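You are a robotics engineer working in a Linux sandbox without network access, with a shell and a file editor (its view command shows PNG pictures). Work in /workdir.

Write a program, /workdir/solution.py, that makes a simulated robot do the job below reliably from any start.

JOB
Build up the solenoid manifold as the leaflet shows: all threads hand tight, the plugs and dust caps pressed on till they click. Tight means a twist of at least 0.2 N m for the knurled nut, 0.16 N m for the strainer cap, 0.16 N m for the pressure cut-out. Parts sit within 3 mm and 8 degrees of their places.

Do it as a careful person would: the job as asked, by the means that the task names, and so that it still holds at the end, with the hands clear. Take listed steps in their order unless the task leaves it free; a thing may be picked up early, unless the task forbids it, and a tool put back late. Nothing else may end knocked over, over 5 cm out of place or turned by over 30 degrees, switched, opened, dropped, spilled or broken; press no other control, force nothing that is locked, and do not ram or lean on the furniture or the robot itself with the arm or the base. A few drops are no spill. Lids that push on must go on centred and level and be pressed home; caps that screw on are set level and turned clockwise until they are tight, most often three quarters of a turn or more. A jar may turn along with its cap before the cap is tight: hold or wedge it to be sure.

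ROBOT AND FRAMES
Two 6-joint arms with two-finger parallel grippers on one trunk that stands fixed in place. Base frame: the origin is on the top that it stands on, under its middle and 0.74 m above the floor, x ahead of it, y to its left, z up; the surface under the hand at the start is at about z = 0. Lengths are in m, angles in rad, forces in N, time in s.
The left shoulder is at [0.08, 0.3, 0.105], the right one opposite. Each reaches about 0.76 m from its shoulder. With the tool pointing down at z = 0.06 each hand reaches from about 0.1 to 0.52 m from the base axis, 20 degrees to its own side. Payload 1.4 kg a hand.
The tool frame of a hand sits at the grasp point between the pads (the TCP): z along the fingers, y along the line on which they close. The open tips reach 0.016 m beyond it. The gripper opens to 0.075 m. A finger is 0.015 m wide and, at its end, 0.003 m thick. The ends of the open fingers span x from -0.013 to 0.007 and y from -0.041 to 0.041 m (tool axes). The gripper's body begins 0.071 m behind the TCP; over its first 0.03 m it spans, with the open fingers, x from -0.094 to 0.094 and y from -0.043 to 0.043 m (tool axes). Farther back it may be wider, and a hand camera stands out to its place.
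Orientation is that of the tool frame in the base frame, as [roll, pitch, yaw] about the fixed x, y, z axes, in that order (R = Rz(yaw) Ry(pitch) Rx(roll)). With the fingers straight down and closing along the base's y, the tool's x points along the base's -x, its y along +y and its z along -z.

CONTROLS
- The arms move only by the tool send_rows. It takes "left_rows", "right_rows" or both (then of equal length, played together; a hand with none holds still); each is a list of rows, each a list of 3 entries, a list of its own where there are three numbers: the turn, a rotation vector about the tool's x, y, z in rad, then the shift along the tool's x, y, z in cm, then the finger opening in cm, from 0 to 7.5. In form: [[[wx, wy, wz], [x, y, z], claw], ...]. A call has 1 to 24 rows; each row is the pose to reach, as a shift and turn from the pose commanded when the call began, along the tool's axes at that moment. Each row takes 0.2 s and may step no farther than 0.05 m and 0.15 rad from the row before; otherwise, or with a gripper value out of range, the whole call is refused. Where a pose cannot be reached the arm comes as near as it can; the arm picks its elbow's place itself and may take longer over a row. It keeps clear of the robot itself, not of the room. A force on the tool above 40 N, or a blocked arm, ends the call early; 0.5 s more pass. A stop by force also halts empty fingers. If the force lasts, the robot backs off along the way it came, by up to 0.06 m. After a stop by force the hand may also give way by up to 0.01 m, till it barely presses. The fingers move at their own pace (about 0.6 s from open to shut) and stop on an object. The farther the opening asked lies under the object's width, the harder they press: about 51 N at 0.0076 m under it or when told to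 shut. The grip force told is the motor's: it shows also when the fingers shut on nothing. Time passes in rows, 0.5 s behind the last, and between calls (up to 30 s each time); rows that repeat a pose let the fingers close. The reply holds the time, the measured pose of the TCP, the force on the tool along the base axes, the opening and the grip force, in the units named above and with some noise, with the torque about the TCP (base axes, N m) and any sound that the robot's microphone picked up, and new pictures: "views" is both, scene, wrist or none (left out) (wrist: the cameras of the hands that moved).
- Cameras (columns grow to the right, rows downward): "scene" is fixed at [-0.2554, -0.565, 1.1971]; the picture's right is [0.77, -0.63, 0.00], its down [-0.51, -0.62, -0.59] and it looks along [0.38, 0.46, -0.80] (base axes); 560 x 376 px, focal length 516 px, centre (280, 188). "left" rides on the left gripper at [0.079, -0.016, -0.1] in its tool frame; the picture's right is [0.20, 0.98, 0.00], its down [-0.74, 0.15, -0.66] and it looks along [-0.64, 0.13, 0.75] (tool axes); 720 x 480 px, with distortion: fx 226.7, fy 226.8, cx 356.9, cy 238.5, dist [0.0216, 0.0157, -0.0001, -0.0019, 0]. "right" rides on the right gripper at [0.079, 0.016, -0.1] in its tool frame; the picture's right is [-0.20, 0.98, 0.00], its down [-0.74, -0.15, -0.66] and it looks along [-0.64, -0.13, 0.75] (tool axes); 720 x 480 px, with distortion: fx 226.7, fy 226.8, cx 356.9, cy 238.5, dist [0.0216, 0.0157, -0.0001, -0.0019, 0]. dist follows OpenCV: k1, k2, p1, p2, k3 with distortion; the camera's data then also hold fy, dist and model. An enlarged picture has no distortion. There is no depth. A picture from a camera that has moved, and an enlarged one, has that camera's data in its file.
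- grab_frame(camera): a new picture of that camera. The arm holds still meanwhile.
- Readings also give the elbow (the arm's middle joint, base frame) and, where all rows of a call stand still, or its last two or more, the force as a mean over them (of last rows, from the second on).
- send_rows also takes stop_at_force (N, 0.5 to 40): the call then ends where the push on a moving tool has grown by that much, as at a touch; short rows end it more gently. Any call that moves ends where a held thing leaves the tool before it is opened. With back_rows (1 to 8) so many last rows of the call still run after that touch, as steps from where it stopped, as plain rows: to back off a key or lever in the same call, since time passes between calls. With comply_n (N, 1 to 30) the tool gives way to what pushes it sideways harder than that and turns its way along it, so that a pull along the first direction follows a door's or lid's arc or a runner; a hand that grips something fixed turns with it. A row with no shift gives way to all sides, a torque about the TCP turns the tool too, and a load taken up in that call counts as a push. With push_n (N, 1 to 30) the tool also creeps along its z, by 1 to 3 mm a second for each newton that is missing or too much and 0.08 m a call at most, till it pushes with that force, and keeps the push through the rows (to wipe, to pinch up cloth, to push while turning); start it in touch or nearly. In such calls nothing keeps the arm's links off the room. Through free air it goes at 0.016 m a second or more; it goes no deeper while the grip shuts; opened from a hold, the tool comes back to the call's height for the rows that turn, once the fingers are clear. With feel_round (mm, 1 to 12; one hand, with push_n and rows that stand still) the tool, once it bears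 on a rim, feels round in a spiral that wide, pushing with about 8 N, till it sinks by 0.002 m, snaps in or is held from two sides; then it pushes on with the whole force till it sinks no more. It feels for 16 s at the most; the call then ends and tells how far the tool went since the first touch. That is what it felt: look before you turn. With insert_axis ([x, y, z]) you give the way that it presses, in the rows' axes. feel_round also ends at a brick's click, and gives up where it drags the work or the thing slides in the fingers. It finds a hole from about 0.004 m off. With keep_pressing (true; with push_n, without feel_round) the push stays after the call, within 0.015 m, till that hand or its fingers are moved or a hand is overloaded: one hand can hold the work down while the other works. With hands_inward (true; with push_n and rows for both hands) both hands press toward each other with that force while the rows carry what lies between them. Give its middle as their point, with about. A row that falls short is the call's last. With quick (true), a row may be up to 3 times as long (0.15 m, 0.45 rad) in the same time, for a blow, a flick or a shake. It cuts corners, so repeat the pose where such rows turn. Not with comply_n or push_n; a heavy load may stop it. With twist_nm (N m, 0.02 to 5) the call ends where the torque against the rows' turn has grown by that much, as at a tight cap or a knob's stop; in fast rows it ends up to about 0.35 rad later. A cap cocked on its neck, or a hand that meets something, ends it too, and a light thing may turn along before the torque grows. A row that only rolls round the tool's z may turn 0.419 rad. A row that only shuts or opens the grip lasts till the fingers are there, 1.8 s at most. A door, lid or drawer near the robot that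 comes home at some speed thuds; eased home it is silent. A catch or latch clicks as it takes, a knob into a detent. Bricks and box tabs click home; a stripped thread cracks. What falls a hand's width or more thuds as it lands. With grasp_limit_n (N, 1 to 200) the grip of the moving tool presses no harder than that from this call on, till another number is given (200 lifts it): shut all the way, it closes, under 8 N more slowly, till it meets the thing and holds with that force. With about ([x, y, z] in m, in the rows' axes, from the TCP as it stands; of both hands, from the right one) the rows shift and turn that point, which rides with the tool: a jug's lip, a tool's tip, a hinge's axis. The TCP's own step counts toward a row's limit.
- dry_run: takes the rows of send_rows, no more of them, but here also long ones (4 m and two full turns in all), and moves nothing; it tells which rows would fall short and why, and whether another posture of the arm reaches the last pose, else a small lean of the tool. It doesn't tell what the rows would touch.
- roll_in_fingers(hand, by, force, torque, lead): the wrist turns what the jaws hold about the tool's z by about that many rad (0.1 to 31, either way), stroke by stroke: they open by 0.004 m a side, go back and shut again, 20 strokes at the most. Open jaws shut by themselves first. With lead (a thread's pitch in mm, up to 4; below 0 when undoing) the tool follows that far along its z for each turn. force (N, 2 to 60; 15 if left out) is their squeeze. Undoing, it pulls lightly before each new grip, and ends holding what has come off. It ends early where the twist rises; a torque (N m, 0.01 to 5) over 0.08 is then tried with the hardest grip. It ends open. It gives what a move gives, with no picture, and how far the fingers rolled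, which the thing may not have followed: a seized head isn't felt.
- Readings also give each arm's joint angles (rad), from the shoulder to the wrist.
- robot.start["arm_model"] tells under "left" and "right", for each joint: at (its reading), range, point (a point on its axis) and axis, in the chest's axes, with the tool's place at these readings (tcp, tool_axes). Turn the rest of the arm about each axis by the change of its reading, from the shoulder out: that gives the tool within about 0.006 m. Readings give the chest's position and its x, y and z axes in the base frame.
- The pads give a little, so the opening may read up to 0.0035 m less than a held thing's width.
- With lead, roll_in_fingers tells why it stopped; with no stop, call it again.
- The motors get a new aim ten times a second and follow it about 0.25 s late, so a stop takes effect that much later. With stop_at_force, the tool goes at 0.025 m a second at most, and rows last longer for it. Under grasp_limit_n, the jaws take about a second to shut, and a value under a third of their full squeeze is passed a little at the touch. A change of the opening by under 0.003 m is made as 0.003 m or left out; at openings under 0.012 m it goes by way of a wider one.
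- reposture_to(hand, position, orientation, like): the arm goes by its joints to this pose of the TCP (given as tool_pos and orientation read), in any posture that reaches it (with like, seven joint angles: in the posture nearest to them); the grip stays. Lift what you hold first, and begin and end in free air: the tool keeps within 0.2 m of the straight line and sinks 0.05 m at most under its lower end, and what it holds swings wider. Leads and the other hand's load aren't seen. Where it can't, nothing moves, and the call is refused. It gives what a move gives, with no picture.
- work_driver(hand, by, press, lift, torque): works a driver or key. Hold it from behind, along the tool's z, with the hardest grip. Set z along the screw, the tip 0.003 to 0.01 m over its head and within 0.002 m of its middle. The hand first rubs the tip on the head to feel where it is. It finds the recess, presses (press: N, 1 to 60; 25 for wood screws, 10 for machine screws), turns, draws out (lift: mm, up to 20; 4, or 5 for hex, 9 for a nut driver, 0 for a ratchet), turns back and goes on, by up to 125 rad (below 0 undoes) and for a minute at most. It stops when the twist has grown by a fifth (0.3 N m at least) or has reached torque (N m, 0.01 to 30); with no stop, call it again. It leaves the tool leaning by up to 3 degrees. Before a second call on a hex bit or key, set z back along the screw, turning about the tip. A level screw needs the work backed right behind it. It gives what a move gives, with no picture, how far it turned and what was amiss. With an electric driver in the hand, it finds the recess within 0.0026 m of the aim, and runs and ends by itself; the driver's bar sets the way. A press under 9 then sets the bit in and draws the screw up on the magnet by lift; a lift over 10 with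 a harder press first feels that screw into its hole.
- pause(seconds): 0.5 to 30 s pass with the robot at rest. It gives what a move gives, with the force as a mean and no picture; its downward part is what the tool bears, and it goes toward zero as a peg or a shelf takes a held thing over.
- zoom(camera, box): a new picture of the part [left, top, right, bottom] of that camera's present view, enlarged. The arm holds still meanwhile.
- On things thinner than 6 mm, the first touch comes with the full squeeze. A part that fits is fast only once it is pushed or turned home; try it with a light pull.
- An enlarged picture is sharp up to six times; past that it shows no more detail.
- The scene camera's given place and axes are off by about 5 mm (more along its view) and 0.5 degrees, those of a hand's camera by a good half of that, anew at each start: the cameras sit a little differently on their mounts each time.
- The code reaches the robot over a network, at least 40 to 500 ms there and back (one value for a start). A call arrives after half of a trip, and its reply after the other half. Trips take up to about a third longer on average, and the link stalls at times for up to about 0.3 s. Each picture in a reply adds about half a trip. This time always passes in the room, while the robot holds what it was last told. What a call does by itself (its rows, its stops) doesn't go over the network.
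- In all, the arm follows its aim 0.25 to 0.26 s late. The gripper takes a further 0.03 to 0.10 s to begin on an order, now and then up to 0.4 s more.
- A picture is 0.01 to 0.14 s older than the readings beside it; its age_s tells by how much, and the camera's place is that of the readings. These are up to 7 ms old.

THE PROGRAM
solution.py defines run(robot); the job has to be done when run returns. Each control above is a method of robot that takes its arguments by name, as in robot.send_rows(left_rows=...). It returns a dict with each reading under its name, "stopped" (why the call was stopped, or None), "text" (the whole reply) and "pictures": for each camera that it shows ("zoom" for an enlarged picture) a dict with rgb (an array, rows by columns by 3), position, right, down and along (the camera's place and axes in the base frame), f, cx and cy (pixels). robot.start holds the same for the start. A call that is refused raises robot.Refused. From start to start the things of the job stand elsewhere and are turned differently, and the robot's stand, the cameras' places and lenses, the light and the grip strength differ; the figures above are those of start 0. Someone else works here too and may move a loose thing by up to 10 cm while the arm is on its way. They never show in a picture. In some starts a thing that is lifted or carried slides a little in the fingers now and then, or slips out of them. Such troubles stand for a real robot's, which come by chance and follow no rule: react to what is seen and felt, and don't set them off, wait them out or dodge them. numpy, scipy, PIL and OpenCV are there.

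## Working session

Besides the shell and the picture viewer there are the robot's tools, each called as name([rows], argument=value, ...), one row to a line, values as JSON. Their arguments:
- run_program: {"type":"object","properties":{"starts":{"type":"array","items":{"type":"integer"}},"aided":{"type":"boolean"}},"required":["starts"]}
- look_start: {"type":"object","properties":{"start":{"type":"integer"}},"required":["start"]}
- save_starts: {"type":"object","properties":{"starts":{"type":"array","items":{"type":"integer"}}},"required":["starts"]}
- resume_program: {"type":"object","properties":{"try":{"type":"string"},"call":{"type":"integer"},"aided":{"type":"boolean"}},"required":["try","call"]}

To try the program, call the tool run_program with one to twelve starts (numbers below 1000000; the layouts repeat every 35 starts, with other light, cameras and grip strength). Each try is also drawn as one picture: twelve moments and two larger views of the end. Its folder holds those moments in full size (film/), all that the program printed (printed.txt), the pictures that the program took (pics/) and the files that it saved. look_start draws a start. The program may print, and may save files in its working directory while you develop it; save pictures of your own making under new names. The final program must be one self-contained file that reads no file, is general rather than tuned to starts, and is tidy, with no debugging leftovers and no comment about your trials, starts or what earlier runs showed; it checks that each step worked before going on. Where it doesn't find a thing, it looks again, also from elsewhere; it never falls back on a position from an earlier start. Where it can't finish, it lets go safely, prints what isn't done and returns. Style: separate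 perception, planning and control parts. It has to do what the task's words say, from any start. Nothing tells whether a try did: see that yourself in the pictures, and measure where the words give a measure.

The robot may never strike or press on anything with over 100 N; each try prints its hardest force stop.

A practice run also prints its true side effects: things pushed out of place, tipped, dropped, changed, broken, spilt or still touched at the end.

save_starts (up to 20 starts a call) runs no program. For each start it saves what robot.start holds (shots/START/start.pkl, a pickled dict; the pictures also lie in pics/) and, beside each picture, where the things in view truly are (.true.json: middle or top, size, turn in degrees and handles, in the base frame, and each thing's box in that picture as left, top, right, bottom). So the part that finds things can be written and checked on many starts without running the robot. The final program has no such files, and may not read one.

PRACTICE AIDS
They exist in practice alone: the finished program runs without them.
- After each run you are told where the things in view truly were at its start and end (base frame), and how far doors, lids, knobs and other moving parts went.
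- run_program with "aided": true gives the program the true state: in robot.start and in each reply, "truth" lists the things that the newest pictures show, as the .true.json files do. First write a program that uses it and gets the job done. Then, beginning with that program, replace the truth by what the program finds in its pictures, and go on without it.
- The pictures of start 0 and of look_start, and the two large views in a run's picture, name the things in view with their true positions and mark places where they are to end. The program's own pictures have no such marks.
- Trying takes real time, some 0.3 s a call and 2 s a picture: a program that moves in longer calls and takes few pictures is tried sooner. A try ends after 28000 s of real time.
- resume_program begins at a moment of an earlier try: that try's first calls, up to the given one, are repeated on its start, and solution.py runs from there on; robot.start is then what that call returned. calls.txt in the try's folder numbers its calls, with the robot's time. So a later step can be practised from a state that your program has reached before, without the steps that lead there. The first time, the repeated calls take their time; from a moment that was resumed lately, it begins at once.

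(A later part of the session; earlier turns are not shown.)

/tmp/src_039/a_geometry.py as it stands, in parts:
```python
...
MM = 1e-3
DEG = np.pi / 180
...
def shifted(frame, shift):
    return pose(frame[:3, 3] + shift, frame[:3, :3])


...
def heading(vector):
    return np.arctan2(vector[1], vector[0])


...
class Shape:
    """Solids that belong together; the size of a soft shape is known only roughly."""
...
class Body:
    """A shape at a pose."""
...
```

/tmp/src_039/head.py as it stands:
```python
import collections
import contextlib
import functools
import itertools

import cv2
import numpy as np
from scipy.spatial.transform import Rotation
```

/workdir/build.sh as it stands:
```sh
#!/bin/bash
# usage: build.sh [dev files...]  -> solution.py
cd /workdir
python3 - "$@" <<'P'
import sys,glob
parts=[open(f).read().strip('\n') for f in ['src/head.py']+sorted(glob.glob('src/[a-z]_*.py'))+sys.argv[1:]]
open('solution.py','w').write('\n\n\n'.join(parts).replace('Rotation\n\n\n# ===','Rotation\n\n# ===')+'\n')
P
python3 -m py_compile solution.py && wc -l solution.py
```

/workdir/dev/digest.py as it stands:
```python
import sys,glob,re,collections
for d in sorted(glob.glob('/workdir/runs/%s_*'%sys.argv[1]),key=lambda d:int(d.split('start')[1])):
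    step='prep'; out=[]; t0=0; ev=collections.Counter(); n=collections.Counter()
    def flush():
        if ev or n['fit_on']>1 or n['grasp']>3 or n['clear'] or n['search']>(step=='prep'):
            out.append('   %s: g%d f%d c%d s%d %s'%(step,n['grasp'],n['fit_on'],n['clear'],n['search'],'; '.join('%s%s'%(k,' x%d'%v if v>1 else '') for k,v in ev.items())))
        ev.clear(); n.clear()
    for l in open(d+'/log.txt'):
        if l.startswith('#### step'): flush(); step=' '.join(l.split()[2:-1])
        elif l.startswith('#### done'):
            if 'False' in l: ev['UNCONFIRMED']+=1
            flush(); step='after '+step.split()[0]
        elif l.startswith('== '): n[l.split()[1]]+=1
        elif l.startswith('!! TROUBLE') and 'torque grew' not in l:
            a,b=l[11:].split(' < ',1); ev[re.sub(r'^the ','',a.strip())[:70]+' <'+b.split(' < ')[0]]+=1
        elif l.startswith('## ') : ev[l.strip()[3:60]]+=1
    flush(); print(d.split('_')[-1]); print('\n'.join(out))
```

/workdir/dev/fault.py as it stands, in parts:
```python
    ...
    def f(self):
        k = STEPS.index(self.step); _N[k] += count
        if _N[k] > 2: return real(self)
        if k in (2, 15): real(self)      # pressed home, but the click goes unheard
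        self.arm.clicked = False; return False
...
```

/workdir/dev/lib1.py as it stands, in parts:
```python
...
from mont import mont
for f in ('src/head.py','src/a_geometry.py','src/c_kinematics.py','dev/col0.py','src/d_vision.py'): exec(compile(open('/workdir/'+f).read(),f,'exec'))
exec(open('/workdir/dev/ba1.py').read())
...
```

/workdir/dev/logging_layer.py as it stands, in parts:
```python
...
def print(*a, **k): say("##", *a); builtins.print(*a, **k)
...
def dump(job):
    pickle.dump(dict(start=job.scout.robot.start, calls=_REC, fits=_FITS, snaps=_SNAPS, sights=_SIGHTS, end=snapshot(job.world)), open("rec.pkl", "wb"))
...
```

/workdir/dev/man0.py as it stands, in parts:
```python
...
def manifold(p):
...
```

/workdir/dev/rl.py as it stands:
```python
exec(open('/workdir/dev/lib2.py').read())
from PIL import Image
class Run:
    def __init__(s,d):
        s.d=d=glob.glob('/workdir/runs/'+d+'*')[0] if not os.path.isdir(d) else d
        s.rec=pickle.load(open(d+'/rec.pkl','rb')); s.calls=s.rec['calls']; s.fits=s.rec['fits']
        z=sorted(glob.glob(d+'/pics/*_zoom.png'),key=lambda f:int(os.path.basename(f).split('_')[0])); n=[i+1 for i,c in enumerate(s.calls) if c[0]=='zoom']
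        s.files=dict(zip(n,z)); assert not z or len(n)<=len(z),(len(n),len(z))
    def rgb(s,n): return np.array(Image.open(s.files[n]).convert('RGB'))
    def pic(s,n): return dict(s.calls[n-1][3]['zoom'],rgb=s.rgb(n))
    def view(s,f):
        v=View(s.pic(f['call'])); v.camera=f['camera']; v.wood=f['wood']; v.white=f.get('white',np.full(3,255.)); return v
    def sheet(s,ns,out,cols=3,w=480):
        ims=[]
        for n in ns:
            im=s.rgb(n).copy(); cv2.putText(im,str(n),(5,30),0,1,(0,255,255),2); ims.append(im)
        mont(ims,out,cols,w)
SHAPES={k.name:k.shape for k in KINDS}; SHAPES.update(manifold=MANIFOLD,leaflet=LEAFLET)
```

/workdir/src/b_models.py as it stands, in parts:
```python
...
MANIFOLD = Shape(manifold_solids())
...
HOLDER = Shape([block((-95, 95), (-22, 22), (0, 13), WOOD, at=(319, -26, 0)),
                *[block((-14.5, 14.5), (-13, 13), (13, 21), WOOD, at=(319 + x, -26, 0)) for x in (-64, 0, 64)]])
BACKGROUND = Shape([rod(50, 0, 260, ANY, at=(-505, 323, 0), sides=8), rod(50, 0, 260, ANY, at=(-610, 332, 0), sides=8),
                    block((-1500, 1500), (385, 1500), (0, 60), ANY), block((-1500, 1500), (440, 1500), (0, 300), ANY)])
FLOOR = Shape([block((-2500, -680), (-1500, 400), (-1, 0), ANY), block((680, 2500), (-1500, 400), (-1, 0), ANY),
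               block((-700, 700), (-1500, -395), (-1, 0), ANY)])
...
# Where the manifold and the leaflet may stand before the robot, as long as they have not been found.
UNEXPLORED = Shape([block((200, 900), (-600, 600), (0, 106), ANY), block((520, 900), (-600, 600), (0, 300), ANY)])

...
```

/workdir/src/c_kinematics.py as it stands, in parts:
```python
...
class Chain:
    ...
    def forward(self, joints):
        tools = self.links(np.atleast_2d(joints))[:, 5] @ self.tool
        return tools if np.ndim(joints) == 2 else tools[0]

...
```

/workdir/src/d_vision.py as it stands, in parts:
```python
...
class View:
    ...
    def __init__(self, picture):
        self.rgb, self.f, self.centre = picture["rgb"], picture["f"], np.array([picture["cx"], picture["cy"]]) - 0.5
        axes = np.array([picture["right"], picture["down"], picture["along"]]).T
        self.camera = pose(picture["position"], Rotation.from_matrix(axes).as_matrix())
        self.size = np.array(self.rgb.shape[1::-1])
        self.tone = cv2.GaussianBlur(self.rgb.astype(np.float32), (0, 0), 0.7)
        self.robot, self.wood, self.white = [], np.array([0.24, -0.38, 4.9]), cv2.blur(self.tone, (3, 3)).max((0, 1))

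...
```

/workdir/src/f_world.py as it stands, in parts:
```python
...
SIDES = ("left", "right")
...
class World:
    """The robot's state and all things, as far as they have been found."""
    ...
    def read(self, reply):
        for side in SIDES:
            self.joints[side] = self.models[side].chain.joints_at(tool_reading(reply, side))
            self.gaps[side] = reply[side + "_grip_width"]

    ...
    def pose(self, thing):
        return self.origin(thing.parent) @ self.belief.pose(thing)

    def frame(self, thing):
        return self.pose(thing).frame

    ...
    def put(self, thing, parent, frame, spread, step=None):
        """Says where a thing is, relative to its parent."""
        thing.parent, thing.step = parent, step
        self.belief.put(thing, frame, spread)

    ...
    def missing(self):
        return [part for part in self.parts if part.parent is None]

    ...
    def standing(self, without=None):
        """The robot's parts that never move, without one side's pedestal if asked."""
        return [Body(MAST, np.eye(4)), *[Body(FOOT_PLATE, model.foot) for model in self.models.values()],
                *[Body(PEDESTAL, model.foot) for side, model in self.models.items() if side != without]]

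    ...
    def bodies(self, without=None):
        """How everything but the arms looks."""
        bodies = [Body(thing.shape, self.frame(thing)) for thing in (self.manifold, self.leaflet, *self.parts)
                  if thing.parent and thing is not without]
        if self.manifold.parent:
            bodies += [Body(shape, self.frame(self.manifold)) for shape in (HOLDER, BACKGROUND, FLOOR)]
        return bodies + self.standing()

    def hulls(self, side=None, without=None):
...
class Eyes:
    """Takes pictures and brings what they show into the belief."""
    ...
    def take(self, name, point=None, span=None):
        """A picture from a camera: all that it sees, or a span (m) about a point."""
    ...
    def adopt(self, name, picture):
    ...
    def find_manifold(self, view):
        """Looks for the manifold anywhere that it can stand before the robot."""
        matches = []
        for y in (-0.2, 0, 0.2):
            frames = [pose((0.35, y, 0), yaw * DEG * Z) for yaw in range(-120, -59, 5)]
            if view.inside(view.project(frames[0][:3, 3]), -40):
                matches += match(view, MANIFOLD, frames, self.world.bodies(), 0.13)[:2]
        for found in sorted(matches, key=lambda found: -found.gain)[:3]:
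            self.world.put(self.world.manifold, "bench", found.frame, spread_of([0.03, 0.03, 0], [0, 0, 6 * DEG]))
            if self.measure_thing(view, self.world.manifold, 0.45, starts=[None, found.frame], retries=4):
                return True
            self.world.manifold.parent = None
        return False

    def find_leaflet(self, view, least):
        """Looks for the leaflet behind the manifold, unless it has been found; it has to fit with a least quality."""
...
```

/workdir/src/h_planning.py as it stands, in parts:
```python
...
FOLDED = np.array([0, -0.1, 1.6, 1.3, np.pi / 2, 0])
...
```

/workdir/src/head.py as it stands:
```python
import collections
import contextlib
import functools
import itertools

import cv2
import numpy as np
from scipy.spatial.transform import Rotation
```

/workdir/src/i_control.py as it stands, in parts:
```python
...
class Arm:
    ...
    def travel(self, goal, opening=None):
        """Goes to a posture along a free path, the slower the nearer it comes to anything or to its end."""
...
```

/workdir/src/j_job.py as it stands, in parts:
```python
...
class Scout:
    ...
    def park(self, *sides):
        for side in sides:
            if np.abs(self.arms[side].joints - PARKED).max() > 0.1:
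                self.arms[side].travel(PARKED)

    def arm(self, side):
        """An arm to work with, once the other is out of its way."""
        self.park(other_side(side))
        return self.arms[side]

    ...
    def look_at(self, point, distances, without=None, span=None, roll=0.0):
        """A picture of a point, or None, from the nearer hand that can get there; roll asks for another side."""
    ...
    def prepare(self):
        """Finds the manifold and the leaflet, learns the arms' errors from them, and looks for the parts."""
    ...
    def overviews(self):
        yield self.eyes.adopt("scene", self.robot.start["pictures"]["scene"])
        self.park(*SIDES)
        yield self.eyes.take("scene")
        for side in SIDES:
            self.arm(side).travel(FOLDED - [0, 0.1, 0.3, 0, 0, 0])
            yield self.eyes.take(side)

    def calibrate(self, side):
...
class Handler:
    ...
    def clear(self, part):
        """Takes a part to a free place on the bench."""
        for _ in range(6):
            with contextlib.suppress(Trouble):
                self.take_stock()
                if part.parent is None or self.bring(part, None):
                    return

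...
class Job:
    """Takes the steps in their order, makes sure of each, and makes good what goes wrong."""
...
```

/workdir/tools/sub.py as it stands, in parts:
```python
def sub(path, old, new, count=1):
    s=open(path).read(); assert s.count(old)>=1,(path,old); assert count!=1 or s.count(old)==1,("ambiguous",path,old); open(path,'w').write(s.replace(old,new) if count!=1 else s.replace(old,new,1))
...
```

```bash
cd /workdir && python3 dev/digest.py 041 | head -12; python3 - <<'E'
exec(open('/workdir/dev/mk.py').read())
seen={}
for d in sorted(glob.glob('runs/027_*')+glob.glob('runs/033_*')):
    n=int(d.split('start')[1])%35
    if n in seen: continue
    rec=pickle.load(open(d+'/rec.pkl','rb')); f=rec['end']['things'][0][2]; seen[n]=1
    print(n,(f[:2,3]/MM).round(),round(heading(f[:,0])/DEG),end=' | ')
w=World(rec['start'])
for J in (FOLDED,FOLDED-[0,0.1,0.3,0,0,0]):
    t=w.models['left'].chain.forward(J); print(); print(t[:3,3].round(2),t[:3,2].round(2),(t@w.models['left'].mount)[:3,2].round(2))
E
```

```text
start179
   2 red dust cap: g4 f3 c1 s0 
   3 blue dust cap: g4 f3 c1 s0 
   7 seal ring: g2 f1 c0 s1 stopped in row 24 (left hand): the held thing left the tool; the comma <send; seal ring catches on its seat <lower
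   9 blue coil: g1 f1 c0 s1 blue coil is not where it was <inspect
   10 green coil: g5 f1 c0 s1 stopped in row 5 (left hand): the held thing left the tool; the comman <send
   15 coil plug: g5 f3 c1 s0 
   16 coil plug: g6 f3 c1 s0 
   after 16: g0 f0 c0 s0 Not done: part 1, the mesh strainer.; Not done: part 4, the strainer cap.; Not done: part 5, the pressure cut-out.; Not done: part 8, the seal ring.; Not done: part 11, the red coil.; Not done: part 14, the knurled nut.; Not done: part 17, the coil plug.; end 1963s cpu 209
start211
   prep: g0 f0 c0 s0 manifold is not to be found <prepare; Gave up: the manifold is not to be found.; Not done: part 1, the mesh strainer.; Not done: part 2, the red dust cap.; Not done: part 3, the blue dust cap.; Not done: part 4, the strainer cap.; Not done: part 5, the pressure cut-out.; Not done: part 6, the seal ring.; Not done: part 7, the seal ring.; Not done: part 8, the seal ring.; Not done: part 9, the blue coil.; Not done: part 10, the green coil.; Not done: part 11, the red coil.; Not done: part 12, the knurled nut.; Not done: part 13, the knurled nut.; Not done: part 14, the knurled nut.; Not done: part 15, the coil plug.; Not done: part 16, the coil plug.; Not done: part 17, the coil plug.; end 25s cpu 5
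0 [329. 167.] -96 | 1 [335.  99.] -99 | 12 [392. 272.] -101 | 13 [396. 245.] -122 | 2 [361. 220.] -95 | 3 [340. 217.] -95 | 4 [351. 242.] -98 | 5 [345. 254.] -98 | 6 [ 351. -248.] -80 | 7 [ 329. -134.] -83 | 8 [339. -60.] -87 | 9 [344. -59.] -75 | 10 [352. -94.] -81 | 11 [373. 217.] -98 | 14 [318. -37.] -90 | 15 [354. 101.] -102 | 16 [387. 164.] -102 | 17 [ 334. -107.] -82 | 18 [ 359. -240.] -85 | 19 [345. 249.] -101 | 
[0.33 0.3  0.2 ] [ 0.33  0.   -0.94] [ 0.86  0.13 -0.5 ]

[0.35 0.3  0.32] [ 0.68  0.   -0.74] [ 0.98  0.13 -0.12]
```

save_starts(starts=[385,386,387,388,389,390,391,392,393,394,395,396,397,398,399,400,401,402,403,404])

```text
shots/385: start.pkl, pics/000_scene.true.json, pics/000_right.true.json, pics/000_left.true.json
shots/386: start.pkl, pics/000_scene.true.json, pics/000_right.true.json, pics/000_left.true.json
shots/387: start.pkl, pics/000_scene.true.json, pics/000_right.true.json, pics/000_left.true.json
shots/388: start.pkl, pics/000_scene.true.json, pics/000_right.true.json, pics/000_left.true.json
shots/389: start.pkl, pics/000_scene.true.json, pics/000_right.true.json, pics/000_left.true.json
shots/390: start.pkl, pics/000_scene.true.json, pics/000_right.true.json, pics/000_left.true.json
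shots/391: start.pkl, pics/000_scene.true.json, pics/000_right.true.json, pics/000_left.true.json
shots/392: start.pkl, pics/000_scene.true.json, pics/000_right.true.json, pics/000_left.true.json
shots/393: start.pkl, pics/000_scene.true.json, pics/000_right.true.json, pics/000_left.true.json
shots/394: start.pkl, pics/000_scene.true.json, pics/000_right.true.json, pics/000_left.true.json
shots/395: start.pkl, pics/000_scene.true.json, pics/000_right.true.json, pics/000_left.true.json
shots/396: start.pkl, pics/000_scene.true.json, pics/000_right.true.json, pics/000_left.true.json
shots/397: start.pkl, pics/000_scene.true.json, pics/000_right.true.json, pics/000_left.true.json
shots/398: start.pkl, pics/000_scene.true.json, pics/000_right.true.json, pics/000_left.true.json
shots/399: start.pkl, pics/000_scene.true.json, pics/000_right.true.json, pics/000_left.true.json
shots/400: start.pkl, pics/000_scene.true.json, pics/000_right.true.json, pics/000_left.true.json
shots/401: start.pkl, pics/000_scene.true.json, pics/000_right.true.json, pics/000_left.true.json
shots/402: start.pkl, pics/000_scene.true.json, pics/000_right.true.json, pics/000_left.true.json
shots/403: start.pkl, pics/000_scene.true.json, pics/000_right.true.json, pics/000_left.true.json
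shots/404: start.pkl, pics/000_scene.true.json, pics/000_right.true.json, pics/000_left.true.json
```

save_starts(starts=[420,421,422,423,424,425,426,427,428,429,430,431,432,433,434,435,436,437,438,439])

```text
shots/420: start.pkl, pics/000_scene.true.json, pics/000_right.true.json, pics/000_left.true.json
shots/421: start.pkl, pics/000_scene.true.json, pics/000_right.true.json, pics/000_left.true.json
shots/422: start.pkl, pics/000_scene.true.json, pics/000_right.true.json, pics/000_left.true.json
shots/423: start.pkl, pics/000_scene.true.json, pics/000_right.true.json, pics/000_left.true.json
shots/424: start.pkl, pics/000_scene.true.json, pics/000_right.true.json, pics/000_left.true.json
shots/425: start.pkl, pics/000_scene.true.json, pics/000_right.true.json, pics/000_left.true.json
shots/426: start.pkl, pics/000_scene.true.json, pics/000_right.true.json, pics/000_left.true.json
shots/427: start.pkl, pics/000_scene.true.json, pics/000_right.true.json, pics/000_left.true.json
shots/428: start.pkl, pics/000_scene.true.json, pics/000_right.true.json, pics/000_left.true.json
shots/429: start.pkl, pics/000_scene.true.json, pics/000_right.true.json, pics/000_left.true.json
shots/430: start.pkl, pics/000_scene.true.json, pics/000_right.true.json, pics/000_left.true.json
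shots/431: start.pkl, pics/000_scene.true.json, pics/000_right.true.json, pics/000_left.true.json
shots/432: start.pkl, pics/000_scene.true.json, pics/000_right.true.json, pics/000_left.true.json
shots/433: start.pkl, pics/000_scene.true.json, pics/000_right.true.json, pics/000_left.true.json
shots/434: start.pkl, pics/000_scene.true.json, pics/000_right.true.json, pics/000_left.true.json
shots/435: start.pkl, pics/000_scene.true.json, pics/000_right.true.json, pics/000_left.true.json
shots/436: start.pkl, pics/000_scene.true.json, pics/000_right.true.json, pics/000_left.true.json
shots/437: start.pkl, pics/000_scene.true.json, pics/000_right.true.json, pics/000_left.true.json
shots/438: start.pkl, pics/000_scene.true.json, pics/000_right.true.json, pics/000_left.true.json
shots/439: start.pkl, pics/000_scene.true.json, pics/000_right.true.json, pics/000_left.true.json
```

save_starts(starts=[455,456,457,458,459,460,461,462,463,464,465,466,467,468,469,470,471,472,473,474])

```text
shots/455: start.pkl, pics/000_scene.true.json, pics/000_right.true.json, pics/000_left.true.json
shots/456: start.pkl, pics/000_scene.true.json, pics/000_right.true.json, pics/000_left.true.json
shots/457: start.pkl, pics/000_scene.true.json, pics/000_right.true.json, pics/000_left.true.json
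shots/458: start.pkl, pics/000_scene.true.json, pics/000_right.true.json, pics/000_left.true.json
shots/459: start.pkl, pics/000_scene.true.json, pics/000_right.true.json, pics/000_left.true.json
shots/460: start.pkl, pics/000_scene.true.json, pics/000_right.true.json, pics/000_left.true.json
shots/461: start.pkl, pics/000_scene.true.json, pics/000_right.true.json, pics/000_left.true.json
shots/462: start.pkl, pics/000_scene.true.json, pics/000_right.true.json, pics/000_left.true.json
shots/463: start.pkl, pics/000_scene.true.json, pics/000_right.true.json, pics/000_left.true.json
shots/464: start.pkl, pics/000_scene.true.json, pics/000_right.true.json, pics/000_left.true.json
shots/465: start.pkl, pics/000_scene.true.json, pics/000_right.true.json, pics/000_left.true.json
shots/466: start.pkl, pics/000_scene.true.json, pics/000_right.true.json, pics/000_left.true.json
shots/467: start.pkl, pics/000_scene.true.json, pics/000_right.true.json, pics/000_left.true.json
shots/468: start.pkl, pics/000_scene.true.json, pics/000_right.true.json, pics/000_left.true.json
shots/469: start.pkl, pics/000_scene.true.json, pics/000_right.true.json, pics/000_left.true.json
shots/470: start.pkl, pics/000_scene.true.json, pics/000_right.true.json, pics/000_left.true.json
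shots/471: start.pkl, pics/000_scene.true.json, pics/000_right.true.json, pics/000_left.true.json
shots/472: start.pkl, pics/000_scene.true.json, pics/000_right.true.json, pics/000_left.true.json
shots/473: start.pkl, pics/000_scene.true.json, pics/000_right.true.json, pics/000_left.true.json
shots/474: start.pkl, pics/000_scene.true.json, pics/000_right.true.json, pics/000_left.true.json
```

save_starts(starts=[490,491,492,493,494,495,496,497,498,499,500,501,502,503,504,505,506,507,508,509])

```text
shots/490: start.pkl, pics/000_scene.true.json, pics/000_right.true.json, pics/000_left.true.json
shots/491: start.pkl, pics/000_scene.true.json, pics/000_right.true.json, pics/000_left.true.json
shots/492: start.pkl, pics/000_scene.true.json, pics/000_right.true.json, pics/000_left.true.json
shots/493: start.pkl, pics/000_scene.true.json, pics/000_right.true.json, pics/000_left.true.json
shots/494: start.pkl, pics/000_scene.true.json, pics/000_right.true.json, pics/000_left.true.json
shots/495: start.pkl, pics/000_scene.true.json, pics/000_right.true.json, pics/000_left.true.json
shots/496: start.pkl, pics/000_scene.true.json, pics/000_right.true.json, pics/000_left.true.json
shots/497: start.pkl, pics/000_scene.true.json, pics/000_right.true.json, pics/000_left.true.json
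shots/498: start.pkl, pics/000_scene.true.json, pics/000_right.true.json, pics/000_left.true.json
shots/499: start.pkl, pics/000_scene.true.json, pics/000_right.true.json, pics/000_left.true.json
shots/500: start.pkl, pics/000_scene.true.json, pics/000_right.true.json, pics/000_left.true.json
shots/501: start.pkl, pics/000_scene.true.json, pics/000_right.true.json, pics/000_left.true.json
shots/502: start.pkl, pics/000_scene.true.json, pics/000_right.true.json, pics/000_left.true.json
shots/503: start.pkl, pics/000_scene.true.json, pics/000_right.true.json, pics/000_left.true.json
shots/504: start.pkl, pics/000_scene.true.json, pics/000_right.true.json, pics/000_left.true.json
shots/505: start.pkl, pics/000_scene.true.json, pics/000_right.true.json, pics/000_left.true.json
shots/506: start.pkl, pics/000_scene.true.json, pics/000_right.true.json, pics/000_left.true.json
shots/507: start.pkl, pics/000_scene.true.json, pics/000_right.true.json, pics/000_left.true.json
shots/508: start.pkl, pics/000_scene.true.json, pics/000_right.true.json, pics/000_left.true.json
shots/509: start.pkl, pics/000_scene.true.json, pics/000_right.true.json, pics/000_left.true.json
```

```bash
cd /workdir && cat > dev/first_look.py <<'E'
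# first_look.py -> finds the manifold and the leaflet in the start pictures of all shots and runs
import multiprocessing as mp
exec(open('/workdir/dev/mk.py').read())
def starts():
    out={int(os.path.basename(d)):d+'/start.pkl' for d in glob.glob('/workdir/shots/*')}
    for r in ('027','033','038','039','040'): out.update({int(d.split('start')[1]):d+'/rec.pkl' for d in glob.glob('/workdir/runs/%s_*'%r) if int(d.split('start')[1]) not in out})
    return sorted(out.items())
_bf=best_fit; Q=[]
def best_fit(v,b,*a):
    r=_bf(v,b,*a); Q.append((b.shape is MANIFOLD,r.quality)); return r
def one(a):
    n,f=a; st=pickle.load(open(f,'rb')); st=st.get('start',st) if 'rec' in f else st
    class Rb: start=st
    w=World(st); E=Eyes(Rb,w); v=E.adopt('scene',st['pictures']['scene']); Q.clear(); wood=v.wood.copy(); t=time.time()
    ok=E.find_manifold(v); qs=[q for m,q in Q if m]; t=time.time()-t
    if not ok: return n,False,qs,wood,None,None,None,t
    v2=E.adopt('scene',st['pictures']['scene']); f=w.frame(w.manifold)
    E.find_leaflet(v,0.85)
    return n,True,qs,wood,v2.wood,np.r_[f[:2,3]/MM,heading(f[:,0])/DEG],Q[-1][1],t
with mp.Pool(2) as P: res=P.map(one,starts(),1)
pickle.dump(res,open('/tmp/first.pkl','wb'))
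good=[r for r in res if r[1]]
print(len(res),'found',len(good),'q',np.percentile([r[2][-1] for r in good],[0,5,50]).round(2),'leaflet q',np.percentile([r[6] for r in good],[0,5,50]).round(2),'t',np.mean([r[7] for r in res]).round(1))
print('wood',np.percentile([r[4] for r in good],[0,50,100],axis=0).round(2).tolist())
print('pose',np.percentile([r[5] for r in good],[0,100],axis=0).round().tolist())
for r in res:
    if not r[1] or len(r[2])>1 or r[2][-1]<0.52 or np.abs(r[3]-r[4])[:2].max()>0.03: print(r[0],r[1],np.round(r[2],2),r[3].round(2),r[1] and r[4].round(2))
E
export OMP_NUM_THREADS=1 OPENBLAS_NUM_THREADS=1; time python3 dev/first_look.py
```

```text
159 found 158 q [0.57 0.65 0.72] leaflet q [0.76 0.86 0.97] t 0.4
wood [[0.1, -0.39, 4.71], [0.18, -0.31, 5.0], [0.27, -0.22, 5.23]]
pose [[314.0, -255.0, -123.0], [414.0, 277.0, -75.0]]
151 True [0.64] [ 0.16 -0.26  4.98] [ 0.21 -0.33  5.14]
211 False [0.11 0.1  0.17] [ 0.11 -0.11  4.7 ] False
real	9m25.727s
user	18m24.812s
sys	0m2.867s
```

```bash
cd /workdir && python3 - <<'E'
exec(open('tools/sub.py').read())
sub('src/f_world.py','''        if self.manifold.parent:
            bodies += [Body(shape, self.frame(self.manifold)) for shape in (HOLDER, BACKGROUND, FLOOR)]
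        return bodies + self.standing()
''','''        bench = self.frame(self.manifold) if self.manifold.parent else STRAIGHT_AHEAD
        return bodies + [Body(shape, bench) for shape in (HOLDER, BACKGROUND, FLOOR)] + self.standing()
''')
sub('src/b_models.py','''UNEXPLORED = Shape(''','''STRAIGHT_AHEAD = pose(0.36 * X, -90 * DEG * Z)
UNEXPLORED = Shape(''')
sub('src/f_world.py','''        for y in (-0.2, 0, 0.2):
            frames = [pose((0.35, y, 0), yaw * DEG * Z) for yaw in range(-120, -59, 5)]
''','''        for y in (-0.3, -0.15, 0, 0.15, 0.3):
            frames = [shifted(STRAIGHT_AHEAD, y * Y) @ pose(turn=yaw * DEG * Z) for yaw in range(-45, 46, 5)]
''')
sub('src/f_world.py','''key=lambda found: -found.gain)[:3]:
            self.world.put(self.world.manifold''','''key=lambda found: -found.gain)[:4]:
            self.world.put(self.world.manifold''')
sub('src/d_vision.py','np.array([0.24, -0.38, 4.9])','np.array([0.2, -0.34, 5.0])')
sub('src/j_job.py','''        yield self.eyes.adopt("scene", self.robot.start["pictures"]["scene"])
        self.park(*SIDES)
        yield self.eyes.take("scene")
        for side in SIDES:
            self.arm(side).travel(FOLDED - [0, 0.1, 0.3, 0, 0, 0])
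            yield self.eyes.take(side)
''','''        """Pictures of the bench before the robot: by the scene camera, again with the arms away, and by the hands."""
        ahead = STRAIGHT_AHEAD[:3, 3]
        yield self.eyes.adopt("scene", self.robot.start["pictures"]["scene"])
        self.park(*SIDES)
        yield self.eyes.take("scene", ahead, 1.0)
        yield from filter(None, (self.look_at(ahead + y * Y, (0.3, 0.35)) for y in (0.2, -0.2, 0)))
''')
E
sed -i 's/    E.find_leaflet(v,0.85)/    if len(sys.argv)>1: E.find_leaflet(v,0.85)/' dev/first_look.py
export OMP_NUM_THREADS=1 OPENBLAS_NUM_THREADS=1; time python3 dev/first_look.py
cat > dev/fault2.py <<'E'
_find = Eyes.find_manifold
Eyes.find_manifold = lambda self, view: view.name != "scene" and _find(self, view)
Job.build = lambda self: (self.scout.prepare(), print((self.world.frame(self.world.manifold)[:3, 3] / MM).round(), len(self.world.missing())))
Job.finish = lambda self: None
E
./build.sh dev/logging_layer.py dev/fault2.py
```

```text
159 found 159 q [0.54 0.66 0.72] leaflet q [0.54 0.66 0.72] t 0.6
wood [[0.1, -0.39, 4.71], [0.18, -0.31, 5.0], [0.27, -0.22, 5.23]]
pose [[313.0, -255.0, -123.0], [413.0, 276.0, -75.0]]
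2796 solution.py
real	0m56.551s
user	1m47.429s
sys	0m1.960s
```

run_program(starts=[211,223,216], aided=true)

```text
start 211: the program ran to its end; ended at 127 s after 77 calls; force stops 0; side effects: none; picture: runs/047_start211/film.png
truly, at the start (base frame, m): seal ring middle [0.477, 0.228, 0.004], turned -22.0 degrees; valve coil middle [0.575, 0.507, 0.02], turned -57.0 degrees; valve coil middle [0.142, 0.558, 0.02], turned 123.0 degrees; seal ring middle [0.376, 0.484, 0.004], turned -51.0 degrees; valve coil middle [0.275, 0.318, 0.02], turned 66.0 degrees; mesh strainer middle [0.305, 0.449, 0.024], turned 103.0 degrees; knurled nut middle [0.178, -0.14, 0.008], turned -155.0 degrees; coil plug middle [0.316, -0.234, 0.013], turned -144.0 degrees; knurled nut middle [0.503, -0.203, 0.008], turned 48.0 degrees; coil plug middle [0.142, -0.005, 0.013], turned -18.0 degrees; knurled nut middle [0.376, -0.401, 0.008], turned -133.0 degrees; coil plug middle [0.314, -0.302, 0.013], turned -42.0 degrees; strainer cap middle [0.423, 0.404, 0.014], turned -5.0 degrees; pressure cut-out middle [0.235, 0.019, 0.013], turned -163.0 degrees; dust cap middle [0.4, -0.187, 0.008], turned 125.0 degrees; plug holder middle [0.261, -0.215, 0.011], turned -99.0 degrees
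truly, at the end (base frame, m): seal ring middle [0.477, 0.228, 0.004], turned -22.0 degrees; valve coil middle [0.575, 0.507, 0.02], turned -57.0 degrees; valve coil middle [0.142, 0.558, 0.02], turned 123.0 degrees; seal ring middle [0.376, 0.484, 0.004], turned -51.0 degrees; valve coil middle [0.275, 0.318, 0.02], turned 66.0 degrees; mesh strainer middle [0.305, 0.449, 0.024], turned 103.0 degrees; knurled nut middle [0.178, -0.14, 0.008], turned -155.0 degrees; coil plug middle [0.316, -0.234, 0.013], turned -144.0 degrees; knurled nut middle [0.503, -0.203, 0.008], turned 48.0 degrees; coil plug middle [0.142, -0.005, 0.013], turned -18.0 degrees; knurled nut middle [0.376, -0.401, 0.008], turned -133.0 degrees; coil plug middle [0.314, -0.302, 0.013], turned -42.0 degrees; strainer cap middle [0.423, 0.404, 0.014], turned -5.0 degrees; pressure cut-out middle [0.235, 0.019, 0.013], turned -163.0 degrees; dust cap middle [0.4, -0.187, 0.008], turned 125.0 degrees; plug holder middle [0.261, -0.215, 0.011], turned -99.0 degrees
[336.  98.   0.] 0
end 117s cpu 41

start 223: the program ran to its end; ended at 110 s after 69 calls; force stops 0; side effects: none; picture: runs/047_start223/film.png
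truly, at the start (base frame, m): seal ring middle [0.23, 0.124, 0.004], turned -86.0 degrees; valve coil middle [0.508, 0.222, 0.02], turned 151.0 degrees; seal ring middle [0.328, 0.371, 0.004], turned -149.0 degrees; valve coil middle [0.507, 0.617, 0.02], turned 132.0 degrees; seal ring middle [0.253, 0.574, 0.004], turned 44.0 degrees; valve coil middle [0.475, 0.504, 0.02], turned 42.0 degrees; mesh strainer middle [0.528, 0.69, 0.024], turned -124.0 degrees; knurled nut middle [0.041, -0.092, 0.008], turned -47.0 degrees; coil plug middle [0.399, 0.331, 0.016], turned 168.0 degrees; knurled nut middle [0.126, 0.003, 0.008], turned -49.0 degrees; coil plug middle [0.3, 0.184, 0.014], turned 143.0 degrees; knurled nut middle [0.281, -0.047, 0.008], turned -33.0 degrees; coil plug middle [0.132, -0.112, 0.013], turned -121.0 degrees; strainer cap middle [0.348, 0.463, 0.014], turned -61.0 degrees; pressure cut-out middle [0.316, 0.022, 0.013], turned -40.0 degrees; dust cap middle [0.352, -0.055, 0.008], turned -15.0 degrees
truly, at the end (base frame, m): seal ring middle [0.23, 0.124, 0.004], turned -86.0 degrees; valve coil middle [0.508, 0.222, 0.02], turned 151.0 degrees; seal ring middle [0.328, 0.371, 0.004], turned -149.0 degrees; valve coil middle [0.507, 0.617, 0.02], turned 132.0 degrees; valve coil middle [0.475, 0.504, 0.02], turned 42.0 degrees; mesh strainer middle [0.528, 0.69, 0.024], turned -124.0 degrees; knurled nut middle [0.041, -0.092, 0.008], turned -47.0 degrees; coil plug middle [0.399, 0.331, 0.016], turned 168.0 degrees; knurled nut middle [0.126, 0.003, 0.008], turned -49.0 degrees; coil plug middle [0.3, 0.184, 0.014], turned 143.0 degrees; knurled nut middle [0.281, -0.047, 0.008], turned -33.0 degrees; coil plug middle [0.132, -0.112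, 0.013], turned -121.0 degrees; strainer cap middle [0.348, 0.463, 0.014], turned -61.0 degrees; pressure cut-out middle [0.316, 0.022, 0.013], turned -40.0 degrees; dust cap middle [0.352, -0.055, 0.008], turned -15.0 degrees; dust cap middle [0.258, 0.293, 0.008], turned 140.0 degrees
[396. 244.   0.] 0
end 101s cpu 47

start 216: the program ran to its end; ended at 115 s after 70 calls; force stops 0; side effects: none; picture: runs/047_start216/film.png
truly, at the start (base frame, m): seal ring middle [0.285, 0.167, 0.004], turned 24.0 degrees; valve coil middle [0.311, 0.08, 0.02], turned 132.0 degrees; seal ring middle [0.062, 0.144, 0.004], turned -170.0 degrees; valve coil middle [0.173, -0.181, 0.02], turned 0.0 degrees; seal ring middle [0.204, 0.211, 0.004], turned -93.0 degrees; valve coil middle [0.184, -0.014, 0.02], turned 112.0 degrees; mesh strainer middle [0.232, -0.136, 0.024], turned -41.0 degrees; knurled nut middle [0.426, -0.458, 0.008], turned 26.0 degrees; coil plug middle [0.395, -0.695, 0.013], turned 70.0 degrees; knurled nut middle [0.272, -0.418, 0.008], turned 45.0 degrees; coil plug middle [0.268, -0.556, 0.013], turned 101.0 degrees; knurled nut middle [0.168, -0.4, 0.008], turned 99.0 degrees; coil plug middle [0.519, -0.449, 0.013], turned -81.0 degrees; strainer cap middle [0.168, 0.119, 0.014], turned 51.0 degrees; pressure cut-out middle [0.261, -0.29, 0.013], turned 151.0 degrees; dust cap middle [0.561, -0.516, 0.008], turned -62.0 degrees
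truly, at the end (base frame, m): seal ring middle [0.285, 0.167, 0.004], turned 24.0 degrees; valve coil middle [0.311, 0.08, 0.02], turned 132.0 degrees; seal ring middle [0.062, 0.144, 0.004], turned -170.0 degrees; valve coil middle [0.173, -0.181, 0.02], turned 0.0 degrees; seal ring middle [0.204, 0.211, 0.004], turned -93.0 degrees; valve coil middle [0.184, -0.014, 0.02], turned 112.0 degrees; mesh strainer middle [0.232, -0.136, 0.024], turned -41.0 degrees; knurled nut middle [0.426, -0.458, 0.008], turned 26.0 degrees; coil plug middle [0.395, -0.695, 0.013], turned 70.0 degrees; knurled nut middle [0.272, -0.418, 0.008], turned 45.0 degrees; coil plug middle [0.268, -0.556, 0.013], turned 101.0 degrees; knurled nut middle [0.168, -0.4, 0.008], turned 99.0 degrees; coil plug middle [0.519, -0.449, 0.013], turned -81.0 degrees; strainer cap middle [0.168, 0.119, 0.014], turned 51.0 degrees; pressure cut-out middle [0.261, -0.29, 0.013], turned 151.0 degrees; dust cap middle [0.561, -0.516, 0.008], turned -62.0 degrees
[ 351. -243.    0.] 0
end 112s cpu 42
```

```bash
cd /workdir && awk 'length>120' src/*.py; ./build.sh && python3 tools/flakes.py solution.py; ./build.sh dev/logging_layer.py; rm -rf /tmp/src_048; cp -r src /tmp/src_048; df -h . | tail -1
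```

```text
2697 solution.py
unused local angles lathe
unused local grow lathe
unused local ring block
unused local a tube
unused local b tube
unused local z tube
unused local scales squeezed_ring
unused local side finger_shape
unused local z finger_shape
unused local square match
unused local rays match
unused local links arm_bodies
unused local bench bodies
unused local size tiles
unused local y find_manifold
unused local local floors
unused local known blots
unused local centre judged
unused local tool confirm_held
unused local pads confirm_held
unused local tool exits
unused local station add
unused local most breed
unused local frame breed
unused local widths pick_up
unused local drop put_away
unused local marks rows_along
unused local way glide
unused local height stir
unused local twist stir
unused globals ['NUT']
2790 solution.py
/dev/vda        252G   15G   67G  18% /
```

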